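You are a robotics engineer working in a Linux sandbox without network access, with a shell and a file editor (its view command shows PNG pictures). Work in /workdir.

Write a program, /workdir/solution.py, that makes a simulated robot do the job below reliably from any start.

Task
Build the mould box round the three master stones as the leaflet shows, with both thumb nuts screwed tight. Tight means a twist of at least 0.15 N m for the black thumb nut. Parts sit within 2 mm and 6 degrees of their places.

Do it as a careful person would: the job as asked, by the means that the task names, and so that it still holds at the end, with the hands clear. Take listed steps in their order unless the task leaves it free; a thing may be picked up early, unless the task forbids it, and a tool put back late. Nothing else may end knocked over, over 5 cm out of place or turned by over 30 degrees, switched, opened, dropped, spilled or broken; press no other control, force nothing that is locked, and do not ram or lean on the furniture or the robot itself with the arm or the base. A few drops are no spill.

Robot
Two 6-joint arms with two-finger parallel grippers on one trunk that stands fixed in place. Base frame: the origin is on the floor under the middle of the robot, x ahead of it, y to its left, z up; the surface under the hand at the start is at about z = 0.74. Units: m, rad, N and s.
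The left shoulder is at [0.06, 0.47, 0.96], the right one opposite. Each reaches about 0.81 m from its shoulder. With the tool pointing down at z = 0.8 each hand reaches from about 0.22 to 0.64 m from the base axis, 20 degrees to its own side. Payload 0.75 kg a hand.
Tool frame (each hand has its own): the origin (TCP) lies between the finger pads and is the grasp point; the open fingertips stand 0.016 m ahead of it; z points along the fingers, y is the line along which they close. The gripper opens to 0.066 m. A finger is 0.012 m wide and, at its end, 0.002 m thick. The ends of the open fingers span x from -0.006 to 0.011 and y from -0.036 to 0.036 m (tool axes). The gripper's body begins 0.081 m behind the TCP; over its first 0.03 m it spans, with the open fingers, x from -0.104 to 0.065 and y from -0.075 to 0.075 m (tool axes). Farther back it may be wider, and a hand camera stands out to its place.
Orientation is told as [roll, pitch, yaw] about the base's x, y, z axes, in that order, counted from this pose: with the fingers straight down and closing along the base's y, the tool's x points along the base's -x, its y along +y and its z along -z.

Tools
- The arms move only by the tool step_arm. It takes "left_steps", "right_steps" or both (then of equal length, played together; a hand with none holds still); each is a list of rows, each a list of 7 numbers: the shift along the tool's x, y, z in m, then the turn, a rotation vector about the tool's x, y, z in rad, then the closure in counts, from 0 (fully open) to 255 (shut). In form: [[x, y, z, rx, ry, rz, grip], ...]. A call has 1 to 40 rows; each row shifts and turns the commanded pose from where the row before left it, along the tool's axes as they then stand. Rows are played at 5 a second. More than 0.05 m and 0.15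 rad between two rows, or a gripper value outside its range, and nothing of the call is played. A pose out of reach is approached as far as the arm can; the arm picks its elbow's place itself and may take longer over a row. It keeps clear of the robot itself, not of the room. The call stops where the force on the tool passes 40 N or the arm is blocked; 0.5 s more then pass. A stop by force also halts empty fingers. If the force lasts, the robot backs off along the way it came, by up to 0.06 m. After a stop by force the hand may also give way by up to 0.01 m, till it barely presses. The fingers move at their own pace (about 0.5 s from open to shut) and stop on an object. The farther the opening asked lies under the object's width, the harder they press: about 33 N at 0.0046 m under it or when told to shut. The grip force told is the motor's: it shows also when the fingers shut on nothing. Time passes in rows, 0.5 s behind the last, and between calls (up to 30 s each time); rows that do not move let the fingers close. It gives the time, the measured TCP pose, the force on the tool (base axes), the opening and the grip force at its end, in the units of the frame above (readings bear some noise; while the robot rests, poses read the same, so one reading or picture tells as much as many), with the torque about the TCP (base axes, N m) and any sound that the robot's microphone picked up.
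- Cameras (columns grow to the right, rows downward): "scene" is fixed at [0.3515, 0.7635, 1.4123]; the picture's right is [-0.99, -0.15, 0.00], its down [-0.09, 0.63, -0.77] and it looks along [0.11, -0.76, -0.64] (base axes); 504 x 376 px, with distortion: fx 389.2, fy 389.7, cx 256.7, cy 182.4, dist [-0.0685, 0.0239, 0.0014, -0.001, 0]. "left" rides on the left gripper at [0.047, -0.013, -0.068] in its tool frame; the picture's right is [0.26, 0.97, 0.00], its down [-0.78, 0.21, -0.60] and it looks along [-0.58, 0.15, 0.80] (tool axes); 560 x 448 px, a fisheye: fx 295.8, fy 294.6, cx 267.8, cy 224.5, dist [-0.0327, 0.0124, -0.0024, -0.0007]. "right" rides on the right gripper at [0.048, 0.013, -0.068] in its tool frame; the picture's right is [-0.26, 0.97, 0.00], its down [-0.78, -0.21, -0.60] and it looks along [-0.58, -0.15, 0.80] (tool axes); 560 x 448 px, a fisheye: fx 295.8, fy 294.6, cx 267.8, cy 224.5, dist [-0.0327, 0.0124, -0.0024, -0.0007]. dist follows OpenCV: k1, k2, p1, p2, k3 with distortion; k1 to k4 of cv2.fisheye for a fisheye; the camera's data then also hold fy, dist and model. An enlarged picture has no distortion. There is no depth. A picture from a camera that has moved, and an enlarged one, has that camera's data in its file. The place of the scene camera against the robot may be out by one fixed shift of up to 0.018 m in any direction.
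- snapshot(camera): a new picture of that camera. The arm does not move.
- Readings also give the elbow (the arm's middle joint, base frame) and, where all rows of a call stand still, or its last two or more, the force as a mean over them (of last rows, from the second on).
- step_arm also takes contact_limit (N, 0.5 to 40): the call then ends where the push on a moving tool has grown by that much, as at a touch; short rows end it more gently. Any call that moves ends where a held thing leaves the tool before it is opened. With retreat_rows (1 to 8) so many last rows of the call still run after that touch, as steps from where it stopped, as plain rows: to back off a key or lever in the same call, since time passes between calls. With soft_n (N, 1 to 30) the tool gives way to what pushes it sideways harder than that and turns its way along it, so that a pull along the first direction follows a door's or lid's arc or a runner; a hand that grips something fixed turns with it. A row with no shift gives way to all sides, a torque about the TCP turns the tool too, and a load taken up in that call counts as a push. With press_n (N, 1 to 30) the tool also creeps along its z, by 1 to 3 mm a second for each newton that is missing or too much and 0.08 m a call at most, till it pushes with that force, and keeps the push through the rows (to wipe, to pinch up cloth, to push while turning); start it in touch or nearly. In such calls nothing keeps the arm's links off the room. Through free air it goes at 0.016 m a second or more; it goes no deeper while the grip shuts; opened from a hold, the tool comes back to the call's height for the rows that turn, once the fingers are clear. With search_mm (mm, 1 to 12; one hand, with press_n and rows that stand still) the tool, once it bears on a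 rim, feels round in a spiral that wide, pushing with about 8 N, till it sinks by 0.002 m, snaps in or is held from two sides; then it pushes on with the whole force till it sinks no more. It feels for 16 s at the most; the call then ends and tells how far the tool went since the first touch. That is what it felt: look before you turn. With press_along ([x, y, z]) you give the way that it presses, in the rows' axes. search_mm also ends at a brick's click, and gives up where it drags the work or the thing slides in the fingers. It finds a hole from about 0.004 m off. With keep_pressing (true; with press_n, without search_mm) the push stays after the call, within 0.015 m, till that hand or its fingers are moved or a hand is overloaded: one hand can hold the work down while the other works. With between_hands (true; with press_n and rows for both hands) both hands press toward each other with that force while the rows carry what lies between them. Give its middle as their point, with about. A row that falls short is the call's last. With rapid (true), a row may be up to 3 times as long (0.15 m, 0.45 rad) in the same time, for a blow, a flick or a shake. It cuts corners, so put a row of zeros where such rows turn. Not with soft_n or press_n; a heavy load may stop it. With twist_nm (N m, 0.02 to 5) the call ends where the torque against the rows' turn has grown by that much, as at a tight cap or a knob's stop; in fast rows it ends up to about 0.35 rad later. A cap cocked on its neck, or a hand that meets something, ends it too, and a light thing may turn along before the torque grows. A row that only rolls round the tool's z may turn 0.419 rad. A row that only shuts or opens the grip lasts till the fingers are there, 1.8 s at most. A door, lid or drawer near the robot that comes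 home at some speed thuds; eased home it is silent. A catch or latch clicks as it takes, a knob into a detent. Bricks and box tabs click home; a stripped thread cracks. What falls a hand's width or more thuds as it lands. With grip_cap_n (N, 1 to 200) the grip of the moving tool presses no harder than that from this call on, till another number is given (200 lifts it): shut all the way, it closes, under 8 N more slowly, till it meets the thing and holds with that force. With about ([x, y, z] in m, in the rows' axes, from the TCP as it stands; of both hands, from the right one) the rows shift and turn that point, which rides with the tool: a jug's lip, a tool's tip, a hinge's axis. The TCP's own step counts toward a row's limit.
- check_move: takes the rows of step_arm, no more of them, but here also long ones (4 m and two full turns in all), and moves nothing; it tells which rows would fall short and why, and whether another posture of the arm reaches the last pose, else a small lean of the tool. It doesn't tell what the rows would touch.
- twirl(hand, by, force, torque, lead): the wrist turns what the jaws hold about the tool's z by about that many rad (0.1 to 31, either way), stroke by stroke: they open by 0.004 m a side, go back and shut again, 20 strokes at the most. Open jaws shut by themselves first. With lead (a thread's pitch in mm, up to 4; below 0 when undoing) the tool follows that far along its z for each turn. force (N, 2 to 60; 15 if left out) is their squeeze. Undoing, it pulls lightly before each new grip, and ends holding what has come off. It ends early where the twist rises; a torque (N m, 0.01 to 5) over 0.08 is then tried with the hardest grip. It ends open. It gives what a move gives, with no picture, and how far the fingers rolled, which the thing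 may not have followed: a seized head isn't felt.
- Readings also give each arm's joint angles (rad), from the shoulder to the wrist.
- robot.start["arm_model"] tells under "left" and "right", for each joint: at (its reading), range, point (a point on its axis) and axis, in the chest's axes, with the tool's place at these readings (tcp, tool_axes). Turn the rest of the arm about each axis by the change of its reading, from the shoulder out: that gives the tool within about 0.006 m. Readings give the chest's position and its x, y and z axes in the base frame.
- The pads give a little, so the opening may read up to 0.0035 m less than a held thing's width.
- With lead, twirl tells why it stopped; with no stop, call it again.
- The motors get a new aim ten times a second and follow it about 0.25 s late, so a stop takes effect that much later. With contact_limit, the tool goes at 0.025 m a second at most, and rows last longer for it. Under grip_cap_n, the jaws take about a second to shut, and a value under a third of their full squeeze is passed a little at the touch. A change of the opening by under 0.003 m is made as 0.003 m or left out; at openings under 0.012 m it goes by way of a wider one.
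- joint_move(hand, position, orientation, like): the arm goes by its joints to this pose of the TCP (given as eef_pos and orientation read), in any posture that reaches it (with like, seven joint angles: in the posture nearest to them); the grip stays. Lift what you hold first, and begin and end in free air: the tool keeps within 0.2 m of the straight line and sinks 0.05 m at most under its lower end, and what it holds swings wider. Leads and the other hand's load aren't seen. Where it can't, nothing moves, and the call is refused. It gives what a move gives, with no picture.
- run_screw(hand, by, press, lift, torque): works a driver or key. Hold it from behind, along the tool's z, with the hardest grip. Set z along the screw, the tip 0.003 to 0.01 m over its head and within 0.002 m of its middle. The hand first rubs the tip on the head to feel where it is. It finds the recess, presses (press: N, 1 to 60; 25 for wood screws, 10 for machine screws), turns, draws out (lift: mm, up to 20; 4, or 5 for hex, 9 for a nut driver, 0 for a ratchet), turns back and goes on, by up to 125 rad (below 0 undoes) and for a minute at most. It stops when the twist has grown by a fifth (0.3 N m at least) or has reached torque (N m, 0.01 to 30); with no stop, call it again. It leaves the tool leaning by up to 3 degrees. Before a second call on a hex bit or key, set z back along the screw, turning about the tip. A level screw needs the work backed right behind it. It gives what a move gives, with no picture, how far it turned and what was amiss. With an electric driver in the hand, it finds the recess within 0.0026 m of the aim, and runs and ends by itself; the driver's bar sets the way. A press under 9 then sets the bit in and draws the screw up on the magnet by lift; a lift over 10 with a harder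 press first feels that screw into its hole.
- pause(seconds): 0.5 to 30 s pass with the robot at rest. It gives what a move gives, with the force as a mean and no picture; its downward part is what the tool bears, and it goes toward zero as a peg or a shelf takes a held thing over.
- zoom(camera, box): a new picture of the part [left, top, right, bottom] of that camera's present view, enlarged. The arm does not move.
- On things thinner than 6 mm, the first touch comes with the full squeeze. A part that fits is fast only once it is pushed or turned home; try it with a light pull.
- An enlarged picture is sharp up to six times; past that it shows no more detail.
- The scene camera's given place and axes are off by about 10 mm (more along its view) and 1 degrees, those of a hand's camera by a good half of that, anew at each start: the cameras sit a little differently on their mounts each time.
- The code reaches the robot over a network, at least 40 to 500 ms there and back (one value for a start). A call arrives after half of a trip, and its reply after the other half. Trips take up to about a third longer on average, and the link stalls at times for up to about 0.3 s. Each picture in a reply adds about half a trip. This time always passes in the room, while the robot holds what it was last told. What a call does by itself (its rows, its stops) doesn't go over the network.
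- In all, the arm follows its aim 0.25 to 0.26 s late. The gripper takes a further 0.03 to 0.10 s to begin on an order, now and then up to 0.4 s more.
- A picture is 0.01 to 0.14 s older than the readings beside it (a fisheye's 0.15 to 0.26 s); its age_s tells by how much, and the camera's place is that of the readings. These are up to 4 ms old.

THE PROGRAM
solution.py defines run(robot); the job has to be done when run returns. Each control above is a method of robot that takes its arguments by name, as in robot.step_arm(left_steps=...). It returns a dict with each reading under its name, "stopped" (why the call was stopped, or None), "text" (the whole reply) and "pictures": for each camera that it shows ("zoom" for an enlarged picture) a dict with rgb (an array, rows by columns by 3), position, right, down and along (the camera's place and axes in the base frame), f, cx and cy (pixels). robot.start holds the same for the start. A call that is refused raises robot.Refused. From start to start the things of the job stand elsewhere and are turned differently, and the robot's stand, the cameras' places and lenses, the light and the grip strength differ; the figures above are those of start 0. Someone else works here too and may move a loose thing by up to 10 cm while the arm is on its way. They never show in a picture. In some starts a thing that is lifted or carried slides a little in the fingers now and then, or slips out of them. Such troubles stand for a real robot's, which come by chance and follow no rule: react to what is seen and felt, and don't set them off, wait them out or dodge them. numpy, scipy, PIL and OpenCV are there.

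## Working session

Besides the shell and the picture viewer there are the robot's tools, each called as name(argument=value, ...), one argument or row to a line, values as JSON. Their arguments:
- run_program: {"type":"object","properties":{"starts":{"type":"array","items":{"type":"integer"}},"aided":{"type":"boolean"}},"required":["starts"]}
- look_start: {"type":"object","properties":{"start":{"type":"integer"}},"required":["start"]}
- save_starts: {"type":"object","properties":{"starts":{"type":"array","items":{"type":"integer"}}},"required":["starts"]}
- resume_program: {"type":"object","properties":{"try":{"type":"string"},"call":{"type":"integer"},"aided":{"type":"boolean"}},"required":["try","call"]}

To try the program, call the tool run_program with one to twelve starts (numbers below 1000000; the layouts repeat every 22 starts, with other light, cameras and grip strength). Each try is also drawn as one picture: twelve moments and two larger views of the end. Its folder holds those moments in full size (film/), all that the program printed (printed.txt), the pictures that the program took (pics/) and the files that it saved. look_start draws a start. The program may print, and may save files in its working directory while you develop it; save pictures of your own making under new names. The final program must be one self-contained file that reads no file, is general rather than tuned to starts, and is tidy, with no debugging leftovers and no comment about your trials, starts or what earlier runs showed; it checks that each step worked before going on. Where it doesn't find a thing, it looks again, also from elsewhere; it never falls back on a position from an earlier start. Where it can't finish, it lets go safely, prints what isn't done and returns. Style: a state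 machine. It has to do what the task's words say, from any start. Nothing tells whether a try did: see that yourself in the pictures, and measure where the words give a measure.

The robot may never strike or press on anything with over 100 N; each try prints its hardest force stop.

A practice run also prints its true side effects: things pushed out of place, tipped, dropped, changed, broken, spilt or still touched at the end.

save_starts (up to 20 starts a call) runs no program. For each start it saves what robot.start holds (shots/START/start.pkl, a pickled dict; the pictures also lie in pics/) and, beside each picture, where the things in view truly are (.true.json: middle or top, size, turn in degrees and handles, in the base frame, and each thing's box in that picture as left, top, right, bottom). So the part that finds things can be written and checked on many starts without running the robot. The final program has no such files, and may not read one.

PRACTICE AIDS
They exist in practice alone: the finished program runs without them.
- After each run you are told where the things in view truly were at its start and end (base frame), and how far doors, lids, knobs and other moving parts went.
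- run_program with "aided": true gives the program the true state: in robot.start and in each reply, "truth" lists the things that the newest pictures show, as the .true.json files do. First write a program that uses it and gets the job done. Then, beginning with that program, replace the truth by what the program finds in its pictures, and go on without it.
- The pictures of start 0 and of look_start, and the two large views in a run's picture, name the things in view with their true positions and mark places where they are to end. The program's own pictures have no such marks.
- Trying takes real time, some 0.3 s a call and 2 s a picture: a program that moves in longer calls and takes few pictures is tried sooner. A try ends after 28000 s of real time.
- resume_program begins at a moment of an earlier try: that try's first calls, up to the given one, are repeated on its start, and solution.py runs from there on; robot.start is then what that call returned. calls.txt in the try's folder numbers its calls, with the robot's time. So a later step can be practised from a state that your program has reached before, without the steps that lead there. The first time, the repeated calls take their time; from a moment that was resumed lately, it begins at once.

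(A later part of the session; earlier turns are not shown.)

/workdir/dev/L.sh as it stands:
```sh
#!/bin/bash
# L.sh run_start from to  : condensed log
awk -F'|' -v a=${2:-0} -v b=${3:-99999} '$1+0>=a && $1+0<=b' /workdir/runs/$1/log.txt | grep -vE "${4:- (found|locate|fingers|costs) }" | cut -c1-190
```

```bash
cd /workdir; dev/L.sh 030_start28 270 365 | head -130
```

```text
270|449 sight cone [-0.9 0.4 0.3 -0.1 -1.1 0.1] 0.74
270|449    TRUE [0.6 83.0 18.0] est-true [-1.0 -0.3 1.0] foot/top [-1.0 37.0] tilt 0 base [546.0 -43.0] -91.00 est [554.2 -44.9] -1.79
270|449 VERIFY cone of the oval stone [0.7 0.3 0.3] 1.15
270|449 == choose real 560
270|449 == approach real 561
270|449 leg left long wall <552.0 207.4 774.0 tilt0/0 yaw-0> to near long wall <-25.2 0.0 23.5 tilt142/0 yaw180> 13.61
273|455 sight long wall [-0.2 0.9 -0.7 -0.3 -0.3 -0.4] 0.60
273|455    TRUE [-7.4 251.9 10.0] est-true [-2.6 1.4 -0.7] foot/top [-15.0 35.0] tilt 0 base [546.0 -43.0] -91.00 est [554.0 -45.2] -1.76
273|455 == grasp real 565
275|459 close in [0.4 0.1 0.3 -0.2 -0.3 0.1]
276|460 width 5.50
278|462 == carry real 578
280|472 witness <359.6 -66.1 905.5 tilt130/4 yaw-176>
282|479 == insert real 595
284|479 gauge [1.2 0.1 -3.7 -0.3 0.5 0.3] 0.58
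284|479    TRUE [-53.1 6.1 47.0] est-true [-2.3 -0.1 0.8] foot/top [22.0 73.0] tilt 0 base [546.0 -43.0] -91.00 est [553.3 -46.5] -1.77
284|479 INSERT 0 [6.3 27.4 28.2] [1.0 5.9 27.8 0.2 -0.2 -0.3]
285|481 settle [3.1 -1.6 -1.1]
286|482 settle [1.6 -2.3 -2.3]
287|483 settle [2.2 -2.3 -1.6]
288|485 settle [2.2 -4.2 -4.0]
289|486   dip [4.7 2.9 9.9]
290|490   wag [5.7 2.9 9.2]
291|494   heel [2.1 4.8 5.4]
292|495   home [1.9 4.6 5.8]
294|495 gauge [-0.8 0.1 0.6 0.1 1.2 -0.1] 0.58
294|495    TRUE [-53.0 0.1 25.0] est-true [-1.9 -1.8 0.7] foot/top [0.0 50.0] tilt 1 base [546.0 -43.0] -91.00 est [553.2 -46.8] -1.76
294|495 INSERT 1 [1.9 3.8 7.6] [1.3 -1.7 5.7 0.8 0.3 0.0]
295|497 settle [2.3 4.4 4.5]
296|499 settle [1.4 -0.4 0.3]
297|500 settle [0.6 -0.7 -0.6]
298|502   dip [5.9 4.0 12.0]
299|505   wag [4.8 3.0 10.3]
300|509   heel [2.7 4.4 6.1]
301|511   home [2.9 4.0 6.5]
303|511 gauge [0.1 0.0 0.2 0.0 1.3 0.0] 0.60
303|511    TRUE [-53.0 0.1 25.0] est-true [-1.9 -1.7 0.6] foot/top [0.0 50.0] tilt 0 base [546.0 -43.0] -91.00 est [553.3 -46.5] -1.75
303|511 INSERT 2 [2.4 4.1 7.1] [1.2 -1.6 5.6 0.6 -0.1 0.3]
304|513 settle [2.4 -0.7 -0.2]
305|514 settle [1.0 -0.1 -0.1]
306|516 settle [2.0 -1.7 -0.9]
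307|517 settle [1.1 -0.7 -0.7]
308|519   dip [6.5 2.0 10.1]
309|522   wag [5.7 3.0 9.7]
310|526   heel [3.4 4.6 6.5]
311|528   home [3.9 4.3 6.8]
313|528 gauge [0.7 -0.1 0.1 0.0 1.2 -0.0] 0.60
313|528    TRUE [-52.0 0.1 25.0] est-true [-1.9 -1.5 0.6] foot/top [0.0 50.0] tilt 0 base [546.0 -43.0] -91.00 est [553.3 -46.7] -1.77
313|528 INSERT 3 [2.9 4.2 7.0] [2.2 -1.4 5.6 0.6 -0.2 0.1]
314|530 settle [2.8 -1.2 -0.5]
315|531 settle [0.9 -0.8 -0.2]
316|533 settle [3.3 -6.0 -4.5]
317|534 settle [1.3 -1.9 -1.1]
318|536   dip [6.5 3.3 11.3]
319|539   wag [6.3 2.0 10.0]
320|543   heel [2.7 4.9 6.2]
321|545   home [3.2 5.9 7.8]
323|545 gauge [-0.1 0.2 0.0 -0.0 1.3 -0.0] 0.54
323|545    TRUE [-51.0 0.1 26.0] est-true [-3.1 -1.6 1.3] foot/top [1.0 51.0] tilt 0 base [546.0 -43.0] -91.00 est [553.9 -46.8] -1.63
323|545 INSERT 4 [2.5 5.6 9.0] [2.0 -1.5 7.3 0.7 -0.1 0.0]
324|546 settle [1.9 1.5 2.8]
325|548 settle [2.1 0.3 0.4]
326|550 settle [1.4 -1.1 -0.8]
327|551 settle [3.0 3.9 4.5]
328|553   dip [7.1 2.2 10.4]
329|556   wag [5.1 2.3 9.6]
330|560   heel [2.3 4.9 6.5]
331|562   home [2.2 4.5 6.9]
333|562 gauge [0.5 -0.1 0.3 0.0 1.2 0.0] 0.60
333|562    TRUE [-52.0 0.1 25.0] est-true [-2.3 -1.5 0.7] foot/top [0.0 50.0] tilt 0 base [546.0 -43.0] -91.00 est [553.2 -46.9] -1.74
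333|562 INSERT 5 [2.3 4.3 7.0] [1.9 -1.5 5.7 0.6 -0.0 -0.1]
334|563 settle [1.9 2.1 2.7]
335|565 settle [1.5 1.2 1.7]
336|566 settle [0.4 -1.2 -0.7]
337|568   dip [6.0 4.5 12.4]
338|571   wag [5.5 2.9 9.9]
339|575   heel [2.1 5.3 6.7]
340|577   home [2.5 4.6 6.3]
342|577 gauge [0.3 0.0 0.2 -0.0 1.1 0.0] 0.58
342|577    TRUE [-53.0 0.1 25.0] est-true [-1.7 -1.2 0.6] foot/top [0.0 50.0] tilt 0 base [546.0 -43.0] -91.00 est [553.3 -47.1] -1.75
342|577 INSERT 6 [2.1 4.3 6.9] [1.5 -1.1 5.6 0.5 -0.1 0.1]
343|579 settle [2.4 -0.2 -0.2]
344|580 settle [1.4 -1.2 -0.6]
345|581 settle [1.1 0.7 0.7]
346|583 settle [1.5 1.8 2.3]
347|584   dip [7.4 3.9 13.0]
348|588   wag [6.3 2.4 9.5]
349|592   heel [4.2 4.6 6.6]
350|594   home [5.1 3.9 7.5]
352|594 gauge [-0.0 -0.0 -0.4 0.0 1.3 -0.0] 0.56
352|594    TRUE [-52.0 -2.9 25.0] est-true [-2.3 -0.9 0.6] foot/top [0.0 50.0] tilt 0 base [546.0 -43.0] -91.00 est [553.2 -46.9] -1.67
352|594 INSERT 7 [4.3 4.5 6.7] [1.9 -3.8 5.6 0.5 0.1 -0.2]
353|595 settle [1.2 -0.2 0.1]
354|597 settle [1.3 0.3 0.9]
355|598 settle [1.1 -0.7 0.1]
356|600 settle [1.3 0.2 0.7]
357|602   dip [6.0 2.3 9.3]
358|604   wag [5.9 2.1 9.6]
359|608   heel [2.2 4.9 6.2]
360|610   home [3.8 4.1 6.6]
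362|610 gauge [0.6 0.0 0.3 0.0 1.1 -0.0] 0.58
362|610    TRUE [-51.0 0.1 25.0] est-true [-2.5 -1.2 0.5] foot/top [0.0 50.0] tilt 0 base [546.0 -43.0] -91.00 est [553.2 -46.6] -1.65
362|610 INSERT 8 [3.4 4.5 6.5] [2.6 -1.2 5.5 0.4 -0.4 0.2]
362|610 SETBACK the long wall doesn't go in
362|610 == recover real 949
363|613 == carry real 953
```

```bash
cd /workdir; for r in 030_start38 030_start39 030_start40; do echo $r; grep -n "draw\|SETBACK\|leg .*wall\|NO WAY\|costs .*wall" runs/$r/log.txt | cut -c1-230 | head -40; done
```

```text
030_start38
146:117|211 == draw_base real 212
147:117|211 draw right <-69.9 0.8 11.8 tilt168/90 yaw-90> 0.15 [-19.2 8.6 0.0]
153:126|228 drawn [-13.0 4.5 0.2 0.3 -0.5 -1.1] 20.40
305:243|445 costs long wall [[12.0 8.9] [13.7 8.9]]
307:243|445 leg right long wall <541.4 64.7 774.0 tilt0/0 yaw0> to far long wall <-92.6 0.0 22.1 tilt130/0 yaw180> 12.00
339:267|500 costs long wall [[0.0 4.7] [13.7 9.0]]
341:267|500 leg left long wall <541.3 109.8 774.0 tilt0/0 yaw0> to near long wall <-79.6 0.0 22.1 tilt130/0 yaw180> 8.99
402:316|603 costs cross wall <3530.1 3527.4 3526.1 tilt0/45 yaw46>
404:316|603 leg right cross wall <602.7 -346.0 771.5 tilt0/0 yaw0> to cross wall 1 <-27.4 0.0 22.1 tilt150/0 yaw180> 5.86
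467:363|689 costs cross wall <5334.8 3527.9 3526.5 tilt0/37 yaw90>
469:363|689 leg right cross wall <602.8 -393.3 771.5 tilt0/0 yaw0> to cross wall 2 <-25.1 0.0 22.4 tilt160/0 yaw180> 3.65
530:409|766 costs cross wall <5313.5 3640.6 3525.7 tilt0/38 yaw90>
532:409|766 leg right cross wall <603.0 -488.0 771.5 tilt0/0 yaw0> to cross wall 3 <-22.7 0.0 22.4 tilt170/0 yaw180> 3.54
540:418|786 SETBACK the right arm was stopped
545:423|794 costs cross wall <5309.3 3640.6 3525.7 tilt0/38 yaw90>
547:423|794 leg right cross wall <601.2 -488.4 770.5 tilt1/173 yaw-0> to cross wall 3 <-22.7 0.0 22.4 tilt170/0 yaw180> 3.73
604:462|856 costs cross wall <5326.3 3640.6 3525.8 tilt0/38 yaw90>
606:462|856 leg right cross wall <602.9 -440.7 771.5 tilt0/0 yaw0> to cross wall 4 <-22.7 0.0 22.4 tilt170/0 yaw180> 3.53
1005:1067|1993 SETBACK the left arm can't reach there
1034:1107|2067 == withdraw real 3419
030_start39
244:207|378 == draw_base real 346
245:207|378 draw left <-69.9 29.2 11.8 tilt168/-90 yaw90> 2.53 [-21.3 0.9 0.0]
251:217|396 drawn [-15.6 3.4 0.1 -0.1 -0.5 0.3] 20.60
441:369|634 costs long wall [[12.5 4.1] [12.5 4.3]]
443:369|634 leg left long wall <547.4 260.3 774.0 tilt0/0 yaw0> to far long wall <-92.6 0.0 22.1 tilt130/0 yaw180> 12.54
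477:396|695 costs long wall [[13.0 4.2] [0.0 12.9]]
479:396|695 leg left long wall <547.6 215.2 774.0 tilt0/0 yaw0> to near long wall <-3.4 0.0 24.1 tilt150/0 yaw180> 4.17
514:425|757 costs cross wall <3638.9 3632.9 3626.2 tilt0/46 yaw45>
516:425|757 leg right cross wall <609.7 -195.3 771.5 tilt0/0 yaw0> to cross wall 3 <-17.2 0.0 21.5 tilt142/0 yaw180> 4.40
576:469|830 costs cross wall <4496.1 3633.0 3626.3 tilt0/90 yaw45>
578:469|830 leg right cross wall <610.2 -337.3 771.5 tilt0/0 yaw0> to cross wall 4 <-25.1 0.0 22.4 tilt160/0 yaw180> 3.62
637:513|900 costs cross wall <4496.6 3632.6 3625.9 tilt0/90 yaw45>
638:513|900 NO WAY <609.9 -242.6 771.5 tilt0/0 yaw0>
643:518|913 costs cross wall <4497.8 3633.3 3626.3 tilt0/90 yaw45>
644:518|913 NO WAY <607.7 -242.9 770.4 tilt0/-76 yaw-0>
652:524|924 costs cross wall <4497.5 3633.5 3626.3 tilt0/90 yaw45>
653:524|924 NO WAY <607.2 -242.8 770.3 tilt1/-92 yaw-0>
658:527|932 costs cross wall <4499.3 3633.5 3626.3 tilt0/90 yaw45>
659:527|932 NO WAY <607.8 -244.2 771.3 tilt0/-118 yaw0>
660:527|932 == withdraw real 1193
030_start40
165:133|213 == draw_base real 201
166:133|213 draw right <-69.9 0.8 11.8 tilt168/90 yaw-90> 0.15 [-20.5 8.4 0.0]
172:142|227 drawn [-15.1 4.4 -0.0 0.3 -0.4 -0.6] 20.30
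321:266|451 NO WAY <701.3 151.6 751.3 tilt100/-1 yaw179>
410:343|587 costs long wall [[12.3 8.8] [13.7 8.8]]
412:343|587 leg right long wall <540.8 64.5 774.0 tilt0/0 yaw0> to far long wall <-92.6 0.0 22.1 tilt130/0 yaw180> 12.28
447:370|640 costs long wall [[0.0 4.8] [13.7 8.9]]
449:370|640 leg left long wall <540.8 109.6 774.0 tilt0/0 yaw0> to near long wall <-79.6 0.0 22.1 tilt130/0 yaw180> 8.87
484:399|700 costs cross wall <3530.6 3527.9 3526.5 tilt0/45 yaw46>
486:399|700 leg right cross wall <601.8 -346.2 771.5 tilt0/0 yaw0> to cross wall 1 <-27.4 0.0 22.1 tilt150/0 yaw180> 6.09
551:448|781 costs cross wall <5629.3 3528.0 3526.6 tilt0/35 yaw90>
553:448|781 leg right cross wall <601.9 -393.5 771.5 tilt0/0 yaw0> to cross wall 2 <-25.1 0.0 22.4 tilt160/0 yaw180> 3.65
612:491|841 costs cross wall <5612.7 3641.6 3526.4 tilt0/36 yaw90>
614:491|841 leg right cross wall <602.0 -488.2 771.5 tilt0/0 yaw0> to cross wall 3 <-22.7 0.0 22.4 tilt170/0 yaw180> 3.54
673:534|902 costs cross wall <5613.7 3641.8 3526.3 tilt0/36 yaw90>
675:534|902 leg right cross wall <602.0 -440.9 771.5 tilt0/0 yaw0> to cross wall 4 <-22.7 0.0 22.4 tilt170/0 yaw180> 3.53
1079:1111|1891 == withdraw real 3007
```

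```bash
cd /workdir; dev/L.sh 030_start28 278 312 "costs" | grep -E "locate|fingers|gauge|TRUE"; grep fingers runs/030_start28/log.txt; cat dev/ov.py; ls runs/030_start28/ov | sed -n '1,400p' | grep -E "^02(8|9)"
```

```text
278|462 locate fit(n175 s0.77 [-0.1 0.8 0.7 -0.1 -0.1 -0.2]) [553.9 -45.2 -30.8]
283|479 locate fit(n356 s0.55 [-0.7 -2.8 0.3 0.1 0.0 0.0]) [553.4 -46.8 -29.9]
284|479 locate fit(n368 s0.73 [0.9 2.4 0.2 0.2 -0.1 0.1]) [553.3 -46.5 -30.9]
284|479 gauge [1.2 0.1 -3.7 -0.3 0.5 0.3] 0.58
284|479    TRUE [-53.1 6.1 47.0] est-true [-2.3 -0.1 0.8] foot/top [22.0 73.0] tilt 0 base [546.0 -43.0] -91.00 est [553.3 -46.5] -1.77
293|495 locate fit(n321 s0.66 [-0.3 -0.6 0.2 0.0 -0.1 0.1]) [553.1 -46.9 -30.1]
294|495 locate fit(n294 s0.55 [0.6 0.0 0.0 0.1 0.1 0.0]) [553.2 -46.8 -30.7]
294|495 gauge [-0.8 0.1 0.6 0.1 1.2 -0.1] 0.58
294|495    TRUE [-53.0 0.1 25.0] est-true [-1.9 -1.8 0.7] foot/top [0.0 50.0] tilt 1 base [546.0 -43.0] -91.00 est [553.2 -46.8] -1.76
302|511 locate fit(n319 s0.65 [-0.2 0.2 0.2 0.0 -0.1 0.1]) [553.2 -46.5 -29.8]
303|511 locate fit(n296 s0.55 [0.3 -0.1 0.1 0.1 0.0 -0.0]) [553.3 -46.5 -30.5]
303|511 gauge [0.1 0.0 0.2 0.0 1.3 0.0] 0.60
303|511    TRUE [-53.0 0.1 25.0] est-true [-1.9 -1.7 0.6] foot/top [0.0 50.0] tilt 0 base [546.0 -43.0] -91.00 est [553.3 -46.5] -1.75
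312|528 locate fit(n302 s0.64 [0.0 -0.5 -0.0 0.1 -0.0 0.0]) [553.3 -46.8 -30.2]
5|9 fingers left fit(n151 s0.73 [-4.4 3.7 5.2 0.4 0.5 0.2])
8|13 fingers left fit(n151 s0.66 [-0.0 0.0 0.3 0.4 0.2 0.1])
25|46 fingers right fit(n150 s0.75 [2.2 -1.3 -1.8 -0.0 0.2 -0.3])
28|50 fingers right fit(n150 s0.75 [0.1 0.1 -0.1 -0.0 0.0 -0.1])
import sys,glob,cv2,numpy as np
# ov.py RUN call[:idx]... -> pics/m1.png
run=sorted(glob.glob('/workdir/runs/%s*'%sys.argv[1]))[0]; fs=[]
for a in sys.argv[2:]:
    c,_,i=a.partition(':'); l=sorted(glob.glob(run+'/ov/%04d_*.jpg'%int(c)))
    if i=='r': l=glob.glob(run+'/pics/%03d_*.png'%int(c))
    elif i: l=[l[int(k)] for k in i.split(',')]
    fs+=l
ims=[cv2.imread(f) for f in fs]; cols=min(3,len(ims)); H=max(i.shape[0] for i in ims); W=560
out=np.zeros(((len(ims)+cols-1)//cols*H,cols*W,3),np.uint8)
for k,i in enumerate(ims):
    out[k//cols*H:k//cols*H+i.shape[0],k%cols*W:k%cols*W+i.shape[1]]=i
    cv2.putText(out,fs[k].split('/')[-1],(k%cols*W+4,k//cols*H+18),0,0.55,(255,0,255),2)
cv2.imwrite('/workdir/pics/m1.png',out)
0283_180.jpg
0284_181.jpg
0284_182.jpg
0293_183.jpg
0294_184.jpg
0294_185.jpg
```

```bash
cd /workdir; cat dev/W.py; for s in 23 25 27 28 30 34 36 37 38 39 40 41; do python dev/W.py 030_start$s long 2>&1 | head -8| cut -c1-200; done
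```

```text
import sys,glob,re,numpy as np
# W.py RUN kindprefix : per insertion: hold, attempts, gauge score, true errors
for d in sorted(glob.glob('/workdir/runs/%s*'%sys.argv[1])):
    cur=None; out=[]
    for l in open(d+'/log.txt'):
        m=re.match(r'(\d+)\|(\d+) (.*)',l)
        if not m: continue
        c,t,s=m.groups()
        if s.startswith('leg'):
            cur=None
            if s.split()[2].startswith(sys.argv[2]):
                h=re.findall(r'<(.*?)>',s)[-1].split(); cur=dict(c=c,arm=s.split()[1][0],seat=re.search(r' to (.*?) <',s).group(1),x=h[0],lean=(180-int(h[3][4:].split('/')[0]))*(1 if h[3].endswith('/0') else -1),n=0,g=[],cost=s.split()[-1],res='')
                out.append(cur)
        if cur is None: continue
        if s.startswith('INSERT'): cur['n']+=1
        if s.startswith('gauge') and cur['n']: cur['g'].append(float(s.split(']')[1].split()[0]))
        if s.startswith('SETBACK'): cur['res']+='X'
        if s.startswith('VERIFY'): cur['res']+='v'
    print(d.split('/')[-1],' | '.join('@%s %s %s x%s l%d n%d g%.2f %s'%(o['c'],o['arm'],o['seat'].replace(' long wall','').replace('cross wall ','#'),o['x'],o['lean'],o['n'],np.mean(o['g'] or [0]),o['res']) for o in out if o['n']))
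030_start23 @331 l far x-5.2 l38 n2 g0.79 v | @356 l near x1.3 l10 n2 g0.77 v
030_start25 @237 l far x-66.6 l45 n4 g0.75 v | @284 l near x-1.1 l20 n3 g0.70 v
030_start27 @229 l far x-26.6 l45 n2 g0.81 v | @257 l near x-1.1 l20 n2 g0.78 v
030_start28 @270 l near x-25.2 l38 n18 g0.57 XX | @463 l near x-25.2 l38 n18 g0.56 XX | @651 l near x-25.2 l38 n14 g0.52 Xv | @789 r far x-67.6 l50 n4 g0.78 v | @839 l near x-26.6 l45 n18 g0.56 XXX | 
030_start30 @406 l near x-26.6 l45 n2 g0.72 v | @432 r far x-5.2 l38 n2 g0.84 v | @461 l near x-26.6 l45 n2 g0.66 v
030_start34 @234 l near x-5.2 l38 n3 g0.71 v | @272 r far x-1.1 l20 n2 g0.82 v | @299 l near x-5.2 l38 n2 g0.66 v
030_start36 @228 l near x-5.2 l38 n2 g0.76 v | @258 r far x-1.1 l20 n2 g0.86 v | @284 l near x-5.2 l38 n2 g0.79 v
030_start37 @424 l far x-25.2 l38 n3 g0.82 v | @463 l near x1.3 l10 n4 g0.82 v
030_start38 @243 r far x-92.6 l50 n2 g0.79 v | @267 l near x-79.6 l50 n4 g0.81 v
030_start39 @369 l far x-92.6 l50 n2 g0.79 v | @396 l near x-3.4 l30 n2 g0.70 v
030_start40 @343 r far x-92.6 l50 n2 g0.79 v | @370 l near x-79.6 l50 n2 g0.82 v
030_start41 @433 l far x-66.6 l45 n3 g0.85 v | @469 l near x-1.1 l20 n2 g0.82 v
```

```bash
cd /workdir; python dev/ov.py 030_start28 283 284 293 294
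```

```text
(no output)
```

View /workdir/pics/m1.png

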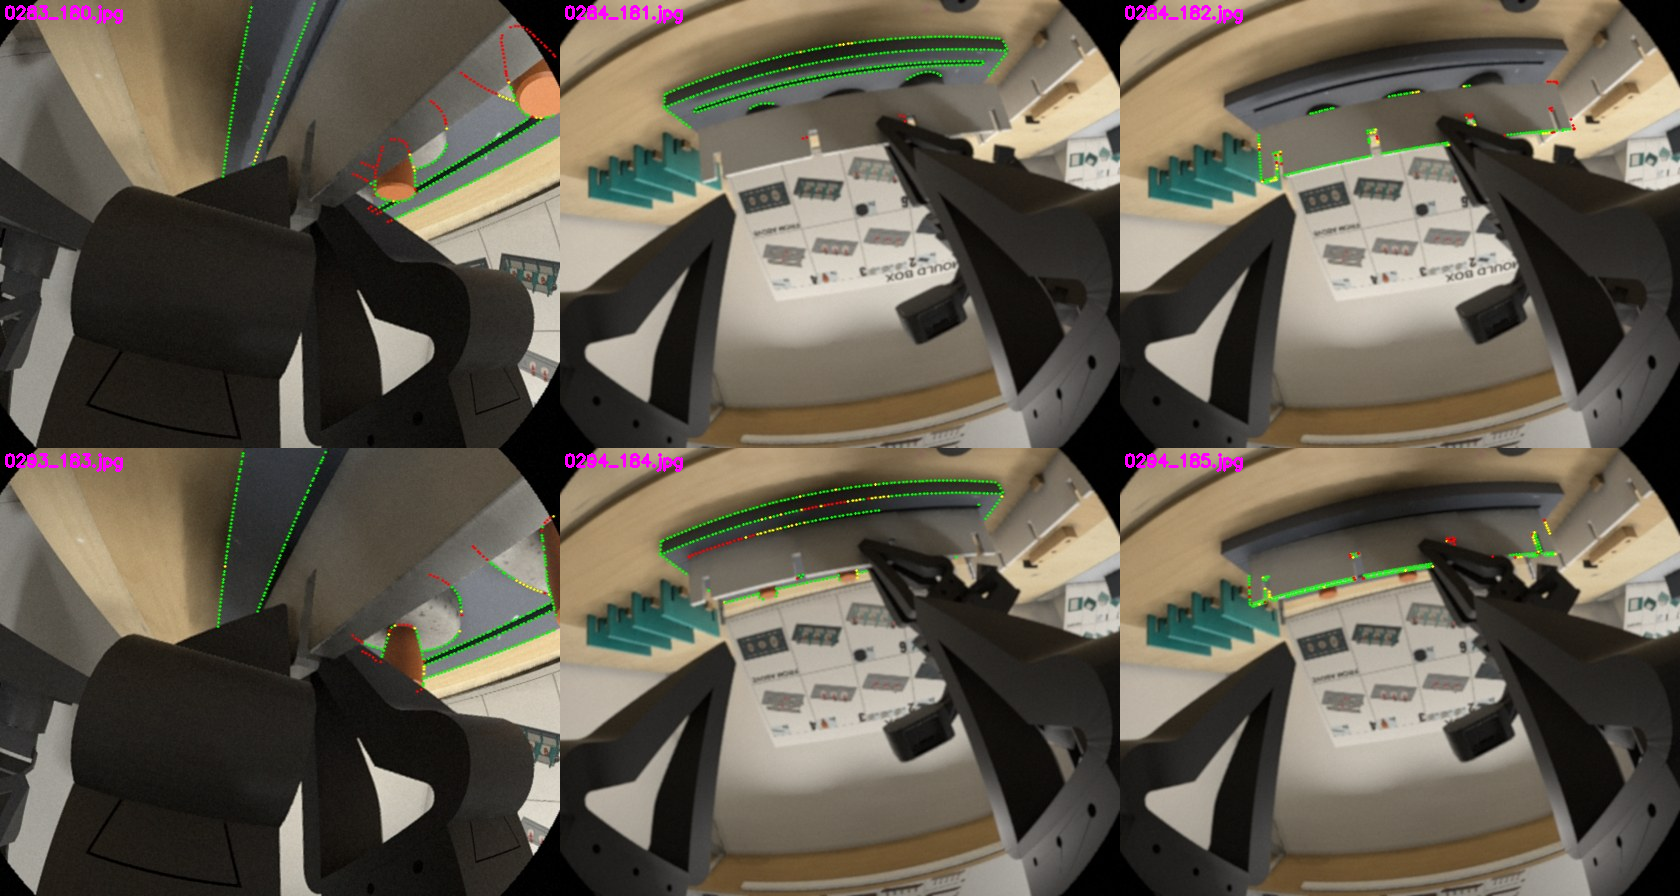

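```bash
cd /workdir; cat src/c_vision.py src/b_shapes.py
```

```text
# ---------------------------------------------------------------- pictures


class View:
    """One picture with its lens, and the pose of its camera as far as it is known."""

    def __init__(self, picture, cam=None):
        self.rgb = np.asarray(picture["rgb"]).astype(np.float32)
        self.height, self.width = self.rgb.shape[:2]
        self.focal = np.array([picture["f"], picture.get("fy", picture["f"])], float)
        self.centre = np.array([picture["cx"], picture["cy"]], float)
        self.fisheye = picture.get("model") == "fisheye"
        self.dist = np.asarray(picture.get("dist", np.zeros(5)), float)
        axes = np.array([picture["right"], picture["down"], picture["along"]], float).T
        self.told = pose(picture["position"], orthonormal(axes))
        self.cam = self.told if cam is None else cam
        blank = (self.rgb.max(2) < 1).astype(np.uint8)
        blank = cv2.morphologyEx(blank, cv2.MORPH_OPEN, np.ones((5, 5), np.uint8))
        self.blind = cv2.dilate(blank, np.ones((9, 9), np.uint8)) > 0

    def project(self, points):
        x, y, z = apply(inv(self.cam), points).T
        k = self.dist
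        if self.fisheye:
            r = np.hypot(x, y) + 1e-12
            angle = np.minimum(np.arctan2(r, z), 1.7)
            a = angle ** 2
            scale = angle * (1 + a * (k[0] + a * (k[1] + a * (k[2] + a * k[3])))) / r
            return np.stack([x * scale, y * scale], -1) * self.focal + self.centre
        z = np.maximum(z, 1e-4)
        x, y = x / z, y / z
        a = np.minimum(x * x + y * y, 2.0)
        scale = 1 + a * (k[0] + a * (k[1] + a * k[4]))
        u = x * scale + 2 * k[2] * x * y + k[3] * (a + 2 * x * x)
        v = y * scale + 2 * k[3] * x * y + k[2] * (a + 2 * y * y)
        return np.stack([u, v], -1) * self.focal + self.centre

    def rays(self, pixels):
        """Unit directions, in the base frame, of the given pixels."""
        K = np.array([[self.focal[0], 0, self.centre[0]], [0, self.focal[1], self.centre[1]], [0, 0, 1]])
        pixels = np.asarray(pixels, float).reshape(-1, 1, 2)
        undistort = cv2.fisheye.undistortPoints if self.fisheye else cv2.undistortPoints
        flat = undistort(pixels, K, self.dist).reshape(-1, 2)
        return unit(np.c_[flat, np.ones(len(flat))]) @ self.cam[:3, :3].T

    def on_level(self, pixels, z):
        """Where the pixels' rays meet the level z."""
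        rays, eye = self.rays(pixels), self.cam[:3, 3]
        return eye + rays * ((z - eye[2]) / np.minimum(rays[:, 2], -1e-3))[:, None]

    def shows(self, pixels, border=3):
        u, v = pixels.T
        inside = (u > border) & (u < self.width - 1 - border) & (v > border) & (v < self.height - 1 - border)
        inside[inside] = ~self.blind[v[inside].astype(int), u[inside].astype(int)]
        return inside

    def sample(self, pixels):
        pixels = pixels.astype(np.float32)
        return cv2.remap(self.rgb, pixels[..., 0], pixels[..., 1], cv2.INTER_LINEAR, borderMode=cv2.BORDER_REPLICATE)

    @cached_property
    def tones(self):
        """Logarithms of brightness, red over green and blue over green."""
        return features(np.log(cv2.GaussianBlur(self.rgb, (0, 0), 0.8) + 6))

    def tones_at(self, points):
        """Tones where the points show, and which of them do."""
        pixels = self.project(points)
        shown = self.shows(pixels)
        u, v = np.where(shown[:, None], np.round(pixels), 0).astype(int).T
        return self.tones[v, u], shown


def cast(eye, rays, things):
    """First hit of each ray: its distance, its material and how far its face looks up."""
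    depth = np.where(rays[:, 2] < -1e-3, (TABLE_Z - 0.02 - eye[2]) / np.minimum(rays[:, 2], -1e-3), 9.0)
    material = np.full(len(rays), TABLE)
    upward = np.ones(len(rays))
    for thing in things:
        R = thing.T[:3, :3]
        origin, local = (eye - thing.T[:3, 3]) @ R, rays @ R
        for solid in thing.shape.solids:
            offset = solid.middle - origin
            along = local @ offset
            near = np.flatnonzero(offset @ offset - np.maximum(along, 0) ** 2 < solid.radius ** 2)
            if not len(near):
                continue
            slope = local[near] @ solid.normals.T
            with np.errstate(divide="ignore", invalid="ignore"):
                meet = (solid.levels - solid.normals @ origin) / slope
            entries = np.where(slope < 0, meet, -np.inf)
            face = entries.argmax(1)
            enter = entries[np.arange(len(near)), face]
            hit = (enter < np.where(slope >= 0, meet, np.inf).min(1)) & (enter > 0) & (enter < depth[near])
            depth[near[hit]] = enter[hit]
            material[near[hit]] = solid.material
            upward[near[hit]] = solid.normals[face[hit]] @ R[2]
    return depth, material, upward


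def outline(points, eye):
    """Points and tangents along the outline of a convex cloud as seen from the eye."""
    ahead = unit(points.mean(0) - eye)
    across = unit(np.cross(ahead, X if abs(ahead[0]) < 0.8 else Y))
    offsets = points - eye
    flat = offsets @ np.c_[across, np.cross(ahead, across)] / np.maximum(offsets @ ahead, 1e-4)[:, None]
    corners = points[cv2.convexHull(flat.astype(np.float32), returnPoints=False).ravel()]
    return polyline(corners, closed=True)


def features(change):
    """Relative changes of red, green and blue as changes of brightness and two hues."""
    red, green, blue = np.moveaxis(change, -1, 0)
    return np.stack([(red + green + blue) / 3, red - green, blue - green], -1)


class Edges:
    """The edges of some things that a view should show, with the colour step due across each."""

    def __init__(self, view, things, scene, spacing):
        eye = view.cam[:3, 3]
        points, tangents, marks, owner = [], [], [], []
        for index, thing in enumerate(things):
            shape, local_eye = thing.shape, apply(inv(thing.T), eye)
            groups = [(shape.points, shape.tangents, shape.marks)]
            for cloud in shape.clouds:
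                p, t = outline(cloud, local_eye)
                groups.append((p, t, np.zeros_like(p)))
            for p, t, m in groups:
                points.append(apply(thing.T, p))
                tangents.append(t @ thing.T[:3, :3].T)
                marks.append(m @ thing.T[:3, :3].T)
                owner.append(np.full(len(p), index))
        points, tangents, marks, owner = map(np.concatenate, (points, tangents, marks, owner))
        pixels = view.project(points)
        along = view.project(points + tangents * 0.1) - pixels
        length = np.linalg.norm(along, axis=1) * 10
        steps = np.floor(np.cumsum(np.minimum(length, spacing)) / spacing + 1e-6)
        keep = view.shows(pixels) & (np.diff(steps, prepend=-1) > 0) & (length > 1e-3)
        self.count = 0
        if not keep.any():
            return
        points, marks, owner, pixels, along = points[keep], marks[keep], owner[keep], pixels[keep], unit(along[keep])
        normal = along[:, ::-1] * [1, -1]
        rays = np.concatenate([unit(points - eye), view.rays(pixels - normal * 1.5), view.rays(pixels + normal * 1.5)])
        depth, material, upward = (a.reshape(3, -1) for a in cast(eye, rays, scene))
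        distance = np.linalg.norm(points - eye, axis=1)
        step = LOOKS[material[2]] - LOOKS[material[1]]
        step[:, 0] += SHADE * (np.maximum(upward[2], 0) - np.maximum(upward[1], 0))
        side = np.sign(((view.project(points + marks * 1e-4) - pixels) * normal).sum(1))
        marked = marks.any(1) & (material[1] == material[2])
        step[marked, 0] = -0.5 * side[marked]
        unsure = ~marked & (material[1] != material[2]) & (upward[1:].min(0) < 0.7)
        seen = (depth[0] > distance - 2.5 * MM) & (depth[1:].min(0) > distance - 12 * MM)
        seen &= (material != UNKNOWN).all(0) & (np.linalg.norm(step * TRUST, axis=1) > 0.12)
        self.count = int(seen.sum())
        self.points, self.owner, self.pixels = points[seen], owner[seen], pixels[seen]
        self.normal, self.along, self.step = normal[seen], along[seen], step[seen]
        self.unsure = unsure[seen]
        self.gradient = np.stack([((view.project(self.points + axis * 1e-5) - self.pixels) * self.normal).sum(1)
                                  for axis in np.eye(3)], -1) / 1e-5

    def jacobian(self, pivot):
        """Pixels that each edge moves across itself for a twist of the things about the pivot."""
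        return np.c_[self.gradient, np.cross(self.points - pivot, self.gradient)]

    def profile(self, view, reach, pitch):
        """How well the picture shows the due step, from 0 to 1, at offsets across each edge."""
        offsets = np.arange(-np.ceil(reach / pitch), np.ceil(reach / pitch) + 1) * pitch
        pixels = self.pixels[:, None] + self.normal[:, None] * offsets[None, :, None]
        colour = sum(view.sample(pixels + self.along[:, None] * k) for k in (-1.5, 0, 1.5)) / 3 + 10
        slope = gaussian_filter1d(colour, max(0.7 / pitch, 0.7), axis=1, order=1, mode="nearest") / pitch
        level = gaussian_filter1d(colour, 5 / pitch, axis=1, mode="nearest")
        change = features(slope / level) * TRUST * 3.2
        strength = 0
        for shading in (-SHADE_DOUBT, SHADE_DOUBT):
            due = (self.step + shading * self.unsure[:, None] * X) * TRUST
            size = np.linalg.norm(due, axis=1)[:, None]
            match = np.einsum("nsc,nc->ns", change, due) / size
            fitting = np.maximum(match, 0) ** 2 / (np.linalg.norm(change, axis=2) + 0.02)
            strength = np.maximum(strength, fitting / (0.06 + 0.25 * size))
        strength *= view.shows(pixels.reshape(-1, 2), 1).reshape(strength.shape)
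        return offsets, strength


def peaks(offsets, strength):
    """The three clearest steps along each profile: their offsets and their weights."""
    left, middle, right = strength[:, :-2], strength[:, 1:-1], strength[:, 2:]
    height = np.where((middle >= left) & (middle > right), middle, 0)
    order = np.argsort(-height, axis=1)[:, :4]
    left, middle, right, height = (np.take_along_axis(a, order, 1) for a in (left, middle, right, height))
    fine = 0.5 * (left - right) / np.minimum(left - 2 * middle + right, -1e-9)
    place = offsets[order + 1] + np.clip(fine, -0.5, 0.5) * (offsets[1] - offsets[0])
    weight = height ** 2 / (height ** 2 + 0.5) * (height / (height[:, :1] + 1e-9)) ** 0.5
    return place, weight


def settle(J, place, weight, mean, cov, start, widths, noise):
    """Pulls the edges to the steps near them, within narrowing widths, against a Gaussian prior."""
    prior, x = np.linalg.inv(cov), start
    for width in widths:
        miss = place - (J @ x)[:, None]
        pull = weight * np.exp(-0.5 * (miss / width) ** 2)
        share = pull / (pull.sum(1, keepdims=True) + 0.15)
        w = share.sum(1) / max(noise, 1.5 * width) ** 2
        aim = (share * place).sum(1) / (share.sum(1) + 1e-9)
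        info = J.T @ (J * w[:, None])
        x = np.linalg.solve(info + prior, J.T @ (w * aim) + prior @ mean)
    return x, info, pull.max(1)


class Fit:
    """Outcome of laying things' edges on a picture: the twist that does it, and how sure it is."""

    def __init__(self, twist, info=None, support=(), edges=None):
        self.twist, self.edges, self.support = twist, edges, np.asarray(support)
        self.info = np.zeros((6, 6)) if info is None else info
        self.count = len(self.support)
        self.score = float(self.support.mean()) if self.count else 0.0


EDGE_NOISE = 2.0


def fit_edges(view, things, carried, fixed, pivot, cov, spacing=5.0):
    """Finds the twist about the pivot that lays the things' edges on the picture's.

    The things in `carried` move along and those in `fixed` stay; both only hide edges.
    """
    twist, now = np.zeros(6), cov
    random = np.random.default_rng(0)
    result = Fit(twist)
    for round_ in range(6):
        motion = nudged(pose(pivot), twist) @ pose(-pivot)
        movers = [Thing(t.shape, motion @ t.T) for t in things]
        scene = movers + [Thing(t.shape, motion @ t.T) for t in carried] + list(fixed)
        edges = Edges(view, movers, scene, spacing)
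        if edges.count < 8:
            return Fit(twist)
        J = edges.jacobian(pivot + twist[:3])
        wander = np.percentile(np.sqrt(np.einsum("ni,ij,nj->n", J, now, J)), 85)
        reach = float(np.clip(3 * wander + 4, 6, 70))
        place, weight = peaks(*edges.profile(view, reach, 0.5 if reach < 12 else 1.0))
        starts = [np.zeros(6)]
        width = float(np.clip(wander / 3, 1.5, 7))
        if wander > 2.5:
            guesses = random.multivariate_normal(np.zeros(6), now * 1.5, 1500, method="eigh")
            few = slice(None, None, max(1, edges.count // 200))
            miss = place[few] - (guesses @ J[few].T)[:, :, None]
            merit = (weight[few] / (1 + (miss / width) ** 2)).max(2).sum(1)
            starts += list(guesses[np.argsort(-merit)[:10]])
        final = 0.8 if wander < 12 else 1.5
        widths = np.r_[np.geomspace(width * 1.3, final, 8), final, final]
        best = None
        for start in starts:
            x, info, support = settle(J, place, weight, -twist, cov, start, widths, EDGE_NOISE)
            total = twist + x
            merit = support.sum() - total @ np.linalg.solve(cov, total) * max(0.3, edges.count / 400)
            if best is None or merit > best[0]:
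                best = merit, x, info, support
        _, x, info, support = best
        twist = between(pose(pivot), nudged(nudged(pose(pivot), twist), x))
        result = Fit(twist, info, support, edges)
        moved = float(np.abs(J @ x).max())
        if moved < 0.7 and reach < 12:
            break
        now = np.linalg.inv(np.linalg.inv(now) * 4 + info / (1 + moved ** 2))
    return result


# ---------------------------------------------------------------- what the parts look like

WOOD, TABLE, SLATE, WHITE, TEAL, STONE, ORANGE, BLACK, FINGER, UNKNOWN = range(10)
# Logarithms of brightness, red over green and blue over green, each against those of the board's wood.
LOOKS = np.array([[0, 0, 0], [0.09, -0.046, 0.071], [-0.22, -0.16, 0.30], [0.33, -0.115, 0.205], [-0.22, -0.68, 0.21],
                  [0.05, -0.115, 0.2], [-0.1, 0.36, -0.27], [-0.8, -0.12, 0.21], [-0.9, -0.085, 0.16], [0, 0, 0]])
SHADE, SHADE_DOUBT = 0.45, 0.4
TRUST = np.array([0.5, 1.0, 1.0])
TABLE_Z = 0.74


def polyline(corners, closed=False, pitch=1.0 * MM):
    """Points along a line through the corners, each with the stretch of line that it stands for."""
    corners = np.asarray(corners, float)
    if closed:
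        corners = np.vstack([corners, corners[:1]])
    legs = np.diff(corners, axis=0)
    counts = np.maximum(np.round(np.linalg.norm(legs, axis=1) / pitch).astype(int), 1)
    leg = np.repeat(np.arange(len(legs)), counts)
    share = (np.arange(len(leg)) - np.repeat(np.cumsum(counts) - counts, counts) + 0.5) / counts[leg]
    return corners[leg] + legs[leg] * share[:, None], legs[leg] / counts[leg, None]


def ring(a, b, z, count=48, centre=(0, 0)):
    angles = np.arange(count) * 2 * np.pi / count
    return np.c_[centre[0] + a * np.cos(angles), centre[1] + b * np.sin(angles), np.full(count, z)]


def box_corners(low, high):
    return np.array([[x, y, z] for x in (low[0], high[0]) for y in (low[1], high[1]) for z in (low[2], high[2])], float)


class Solid:
    """A convex piece of one material."""

    def __init__(self, corners, material, rounded=False):
        faces = np.unique(np.round(ConvexHull(corners).equations, 7), axis=0)
        self.normals, self.levels, self.material = faces[:, :3], -faces[:, 3] - 0.05 * MM, material
        self.corners, self.rounded = corners, rounded
        self.middle, self.half = (corners.max(0) + corners.min(0)) / 2, np.ptp(corners, axis=0) / 2
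        self.radius = np.linalg.norm(corners - self.middle, axis=1).max()

    def distance(self, points):
        """Distance of points from the box, or the cylinder, round this piece; negative inside."""
        offset = np.abs(points - self.middle)
        out = offset - self.half
        if self.rounded:
            scale = np.hypot(*(offset[:, :2] / self.half[:2]).T) + 1e-9
            out = np.c_[np.hypot(*offset[:, :2].T) * (1 - 1 / scale), out[:, 2]]
        return np.linalg.norm(np.maximum(out, 0), axis=1) + np.minimum(out.max(1), 0)


class Shape:
    """Convex pieces that hide things, and the edges and round outlines that show in pictures."""

    def __init__(self):
        self.solids, self.clouds = [], []
        self.points, self.tangents, self.marks = np.zeros((3, 0, 3))

    @cached_property
    def corners(self):
        return np.vstack([solid.corners for solid in self.solids])

    @cached_property
    def filling(self):
        """Points that fill the shape."""
        low, high = self.corners.min(0), self.corners.max(0)
        pitch = max(2.5 * MM, (high - low).max() / 30)
        grid = np.stack(np.meshgrid(*[np.linspace(a, b, int((b - a) / pitch) + 2) for a, b in zip(low, high)]), -1)
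        grid = grid.reshape(-1, 3)
        inside = np.any([(grid @ s.normals.T <= s.levels + 0.2 * MM).all(1) for s in self.solids], 0)
        return np.vstack([grid[inside], self.corners[::2]])

    def box(self, low, high, material):
        self.solids.append(Solid(box_corners(low, high), material))

    def line(self, corners, closed=False, hollow=0):
        """An edge; with `hollow`, the rim of a dark hollow on that side (1: left, seen from above)."""
        points, tangents = polyline(corners, closed)
        self.points = np.vstack([self.points, points])
        self.tangents = np.vstack([self.tangents, tangents])
        self.marks = np.vstack([self.marks, hollow * unit(np.cross(Z, tangents))])

    def block(self, low, high, material):
        self.box(low, high, material)
        corners = box_corners(low, high)
        for i in range(8):
            for bit in (1, 2, 4):
                if not i & bit:
                    self.line(corners[[i, i | bit]])

    def round(self, rings, material, centre=(0, 0), outlined=True):
        """A convex body through rings (half width in x, half width in y, height)."""
        self.solids.append(Solid(np.vstack([ring(*r, 32, centre) for r in rings]), material, True))
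        if outlined:
            self.clouds.append(np.vstack([ring(*r, 64, centre) for r in rings]))


class Thing:
    """A shape at a pose."""

    def __init__(self, shape, T):
        self.shape, self.T = shape, T
```

```bash
cd /workdir; cat dev/load.py dev/rp.py; cat src/f_calib.py; ls runs/030_start28/ck | sed -n '1,400p' | grep -E "^0(2[789]|3)"; ls runs/030_start28/pics | grep -E "^2(8|9)"
```

```text
import sys,pickle,glob,time; sys.path.insert(0,'/workdir/dev')
for _f in sorted(glob.glob('/workdir/src/[a-y]_*.py')): exec(compile(open(_f).read(),_f,'exec'))
exec(compile(open('/workdir/dev/hooks.py').read(),'/workdir/dev/hooks.py','exec')); Dev.on=False
np.set_printoptions(linewidth=200,suppress=True,precision=3)
def draw(view,edges=None,support=None,scale=1,im=None):
    if im is None:
        im=np.clip(view.rgb,0,255).astype(np.uint8).copy()
        if scale!=1: im=cv2.resize(im,None,fx=scale,fy=scale,interpolation=cv2.INTER_CUBIC)
    if edges is not None and edges.count:
        for i,p in enumerate(edges.pixels):
            s=1 if support is None else support[i]
            c=(0,255,0) if s>0.4 else (255,255,0) if s>0.15 else (255,0,0)
            cv2.circle(im,tuple(int(round(16*((v+.5)*scale-.5))) for v in p),12,c,-1,cv2.LINE_AA,4)
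    return im
def tile(ims,cols,f='/workdir/pics/m1.png',scale=1,labels=None):
    H=max(i.shape[0] for i in ims);W=max(i.shape[1] for i in ims)
    out=np.zeros(((len(ims)+cols-1)//cols*H,min(cols,len(ims))*W,3),np.uint8)
    for k,i in enumerate(ims):
        out[k//cols*H:k//cols*H+i.shape[0],k%cols*W:k%cols*W+i.shape[1]]=i
        if labels: cv2.putText(out,str(labels[k]),(k%cols*W+4,k//cols*H+18),0,0.55,(255,0,255),2)
    if scale!=1: out=cv2.resize(out,None,fx=scale,fy=scale,interpolation=cv2.INTER_AREA)
    cv2.imwrite(f,out[...,::-1])
import pickle,sys,glob,re
d=glob.glob('/workdir/runs/%s*'%sys.argv[1])[0]; want=eval('['+sys.argv[2]+']'); pat=sys.argv[3] if len(sys.argv)>3 else '.'
f=open(d+'/replies.pkl','rb')
while True:
    try: c,n,kw,r=pickle.load(f)
    except EOFError: break
    if c in want: print('--',c,n,{k:(len(v) if isinstance(v,list) and len(v)>4 else v) for k,v in kw.items()}); print('\n'.join(l for l in r['text'].splitlines() if re.search(pat,l) and not l.startswith('chest')))

# ---------------------------------------------------------------- where hands and cameras truly are


class Calibration:
    """Kalman filter over the base's place and over what each arm's readings leave out.

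    The state holds the base's x, y and yaw, and for each arm the offsets of its joints, the shift of its
    foot, the error of its camera's mount and an error of the tool's pose that fades as the arm moves on.
    """

    JOINTS, FOOT, MOUNT, PASSING, SIZE = slice(0, 6), slice(6, 9), slice(9, 15), slice(15, 21), 21
    PASSING_COV = spread(0.7, 0.15)

    def __init__(self, links):
        self.links = links
        arm = np.r_[np.array([20, 20, 20, 45, 40, 45]) * 1e-3, np.full(3, 3 * MM), np.array([4.5, 3, 6]) * MM,
                    np.full(3, 0.4 * DEG), np.sqrt(np.diag(self.PASSING_COV))]
        self.x = np.zeros(3 + 2 * self.SIZE)
        self.P = np.diag(np.r_[0.05, 0.05, 0.1, arm, arm] ** 2)

    def span(self, side, part=slice(0, SIZE)):
        first = 3 + self.SIZE * SIDES.index(side)
        return slice(first + part.start, first + part.stop)

    def base(self, x=None):
        x = self.x if x is None else x
        return pose([x[0], x[1], BASE_TOP], about_z(x[2]))

    def doubt_base(self, shift, turn):
        self.P[:3, :3] += np.diag([shift, shift, turn]) ** 2

    def tool(self, side, q, read, x=None):
        """True tool pose for the joint angles and the pose that are read."""
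        own = (self.x if x is None else x)[self.span(side)]
        link = self.links[side]
        T = link.forward(q + own[self.JOINTS]) @ inv(link.forward(q)) @ read
        return nudged(shifted(T, own[self.FOOT]), own[self.PASSING])

    def joints_for(self, side, T):
        """Joint readings at which the tool truly has this pose."""
        own = self.x[self.span(side)]
        q = self.links[side].inverse(shifted(nudged(T, -own[self.PASSING]), -own[self.FOOT]))
        return q - own[self.JOINTS]

    def mount(self, side, nominal, x=None):
        return nudged(nominal, (self.x if x is None else x)[self.span(side, self.MOUNT)])

    def moved(self, side, distance):
        """Lets the passing error fade after the tool has gone some distance."""
        keep, own = np.exp(-distance / 0.15), self.span(side, self.PASSING)
        self.x[own] *= keep
        self.P[own] *= keep
        self.P[:, own] *= keep
        self.P[own, own] += self.PASSING_COV * (1 - keep ** 2)

    def slopes(self, measure, side):
        """Derivatives of measure(state) by the states of the base and of one arm."""
        H, here = np.zeros((6, len(self.x))), measure(self.x)
        for i in np.r_[0:3, self.span(side)]:
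            H[:, i] = (measure(self.x + 1e-5 * (np.arange(len(self.x)) == i)) - here) / 1e-5
        return H

    def doubt(self, measure, side):
        H = self.slopes(measure, side)
        return H @ self.P @ H.T

    def update(self, miss, side, info):
        """Takes in that miss(state) should be zero, with this information."""
        prior = self.x
        for _ in range(3):
            H = self.slopes(miss, side)
            gain = self.P @ H.T @ np.linalg.solve(np.eye(6) + info @ H @ self.P @ H.T, info)
            last, self.x = self.x, prior - gain @ (miss(self.x) + H @ (prior - self.x))
            if np.abs(self.x - last).max() < 2e-3:
                break
        self.P = self.P - gain @ H @ self.P
        self.P = (self.P + self.P.T) / 2
0270_approach.pkl
0270_choose.pkl
0273_grasp.pkl
0278_carry.pkl
0282_insert.pkl
0362_recover.pkl
0363_carry.pkl
0369_insert.pkl
284_left.json
284_left.png
285_zoom.json
285_zoom.png
289_left.json
289_left.png
290_zoom.json
290_zoom.png
295_left.json
295_left.png
296_zoom.json
296_zoom.png
```

```bash
cd /workdir; cat dev/rej.py; ls dev; sed -n '280,296p' runs/030_start28/calls.txt | cut -c1-150; ls runs/030_start28/pics | wc -l
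```

```text
import sys,re,glob,collections
tot=collections.Counter(); rej=collections.Counter(); runs=collections.defaultdict(list)
for d in sorted(sum((glob.glob('/workdir/runs/%s_*'%r) for r in sys.argv[1:]),[])):
    st=None; kind=''
    for l in open(d+'/log.txt'):
        m=re.search(r' == (\w+)',l)
        if m: st=m.group(1)
        m=re.search(r' leg \w+ (\w+)',l)
        if m: kind=m.group(1)
        if ' locate ' in l:
            k=st+('.'+kind if st in('insert','release') else '')
            tot[k]+=1
            if 'REJECTED' in l: rej[k]+=1; runs[k].append(d.split('/')[-1].replace('_start','.')+'@'+l.split('|')[0]+re.search(r'\((n\d+ s\S+)',l).group(1).replace(' ',''))
for k in tot: print(k,tot[k],rej[k],runs[k][:8])
L.sh
N.sh
S.py
W.py
__pycache__
b1.py
ba.py
build.py
c1.py
cq.py
cq2.py
cq3.py
cq4.py
cq5.py
d1.py
drift.py
e1.py
e2.py
e3.py
e4.py
e5.py
e6.py
e7.py
e8.py
f1.py
f2.py
fake.py
g0.py
g1.pkl
g1.py
g2.pkl
g2.py
g3.pkl
g3.py
g4.py
g5.pkl
g5.py
h1.pkl
h1.py
h2.py
h3.py
hooks.py
k1.py
kin.py
lay.py
lay2.py
lib0.py
load.py
m1.py
n1.py
nr.py
nt.py
ov.py
p1.py
p2.py
p3.py
p4.py
pl0.py
pl1.py
q1.py
r1.py
rec.py
rej.py
replay.py
rp.py
s1.pkl
s1.py
s2.py
s3.py
s4.py
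sh.py
sub.py
t0.py
tr.py
v1.py
v2.py
v3.py
w1.py
x1.py
x1a.py
x1b.py
x2.py
x2a.py
x3.py
x3a.py
x3b.py
x4.py
280 471.5 s step_arm
281 472.4 s joint_move
282 478.6 s step_arm
283 478.7 s snapshot
284 478.9 s snapshot
285 480.6 s step_arm
286 482.0 s step_arm
287 483.4 s step_arm
288 484.8 s step_arm
289 486.5 s step_arm
290 489.5 s step_arm
291 493.5 s step_arm
292 495.4 s step_arm
293 495.5 s snapshot
294 495.7 s snapshot
295 497.4 s step_arm
296 498.8 s step_arm
844
```

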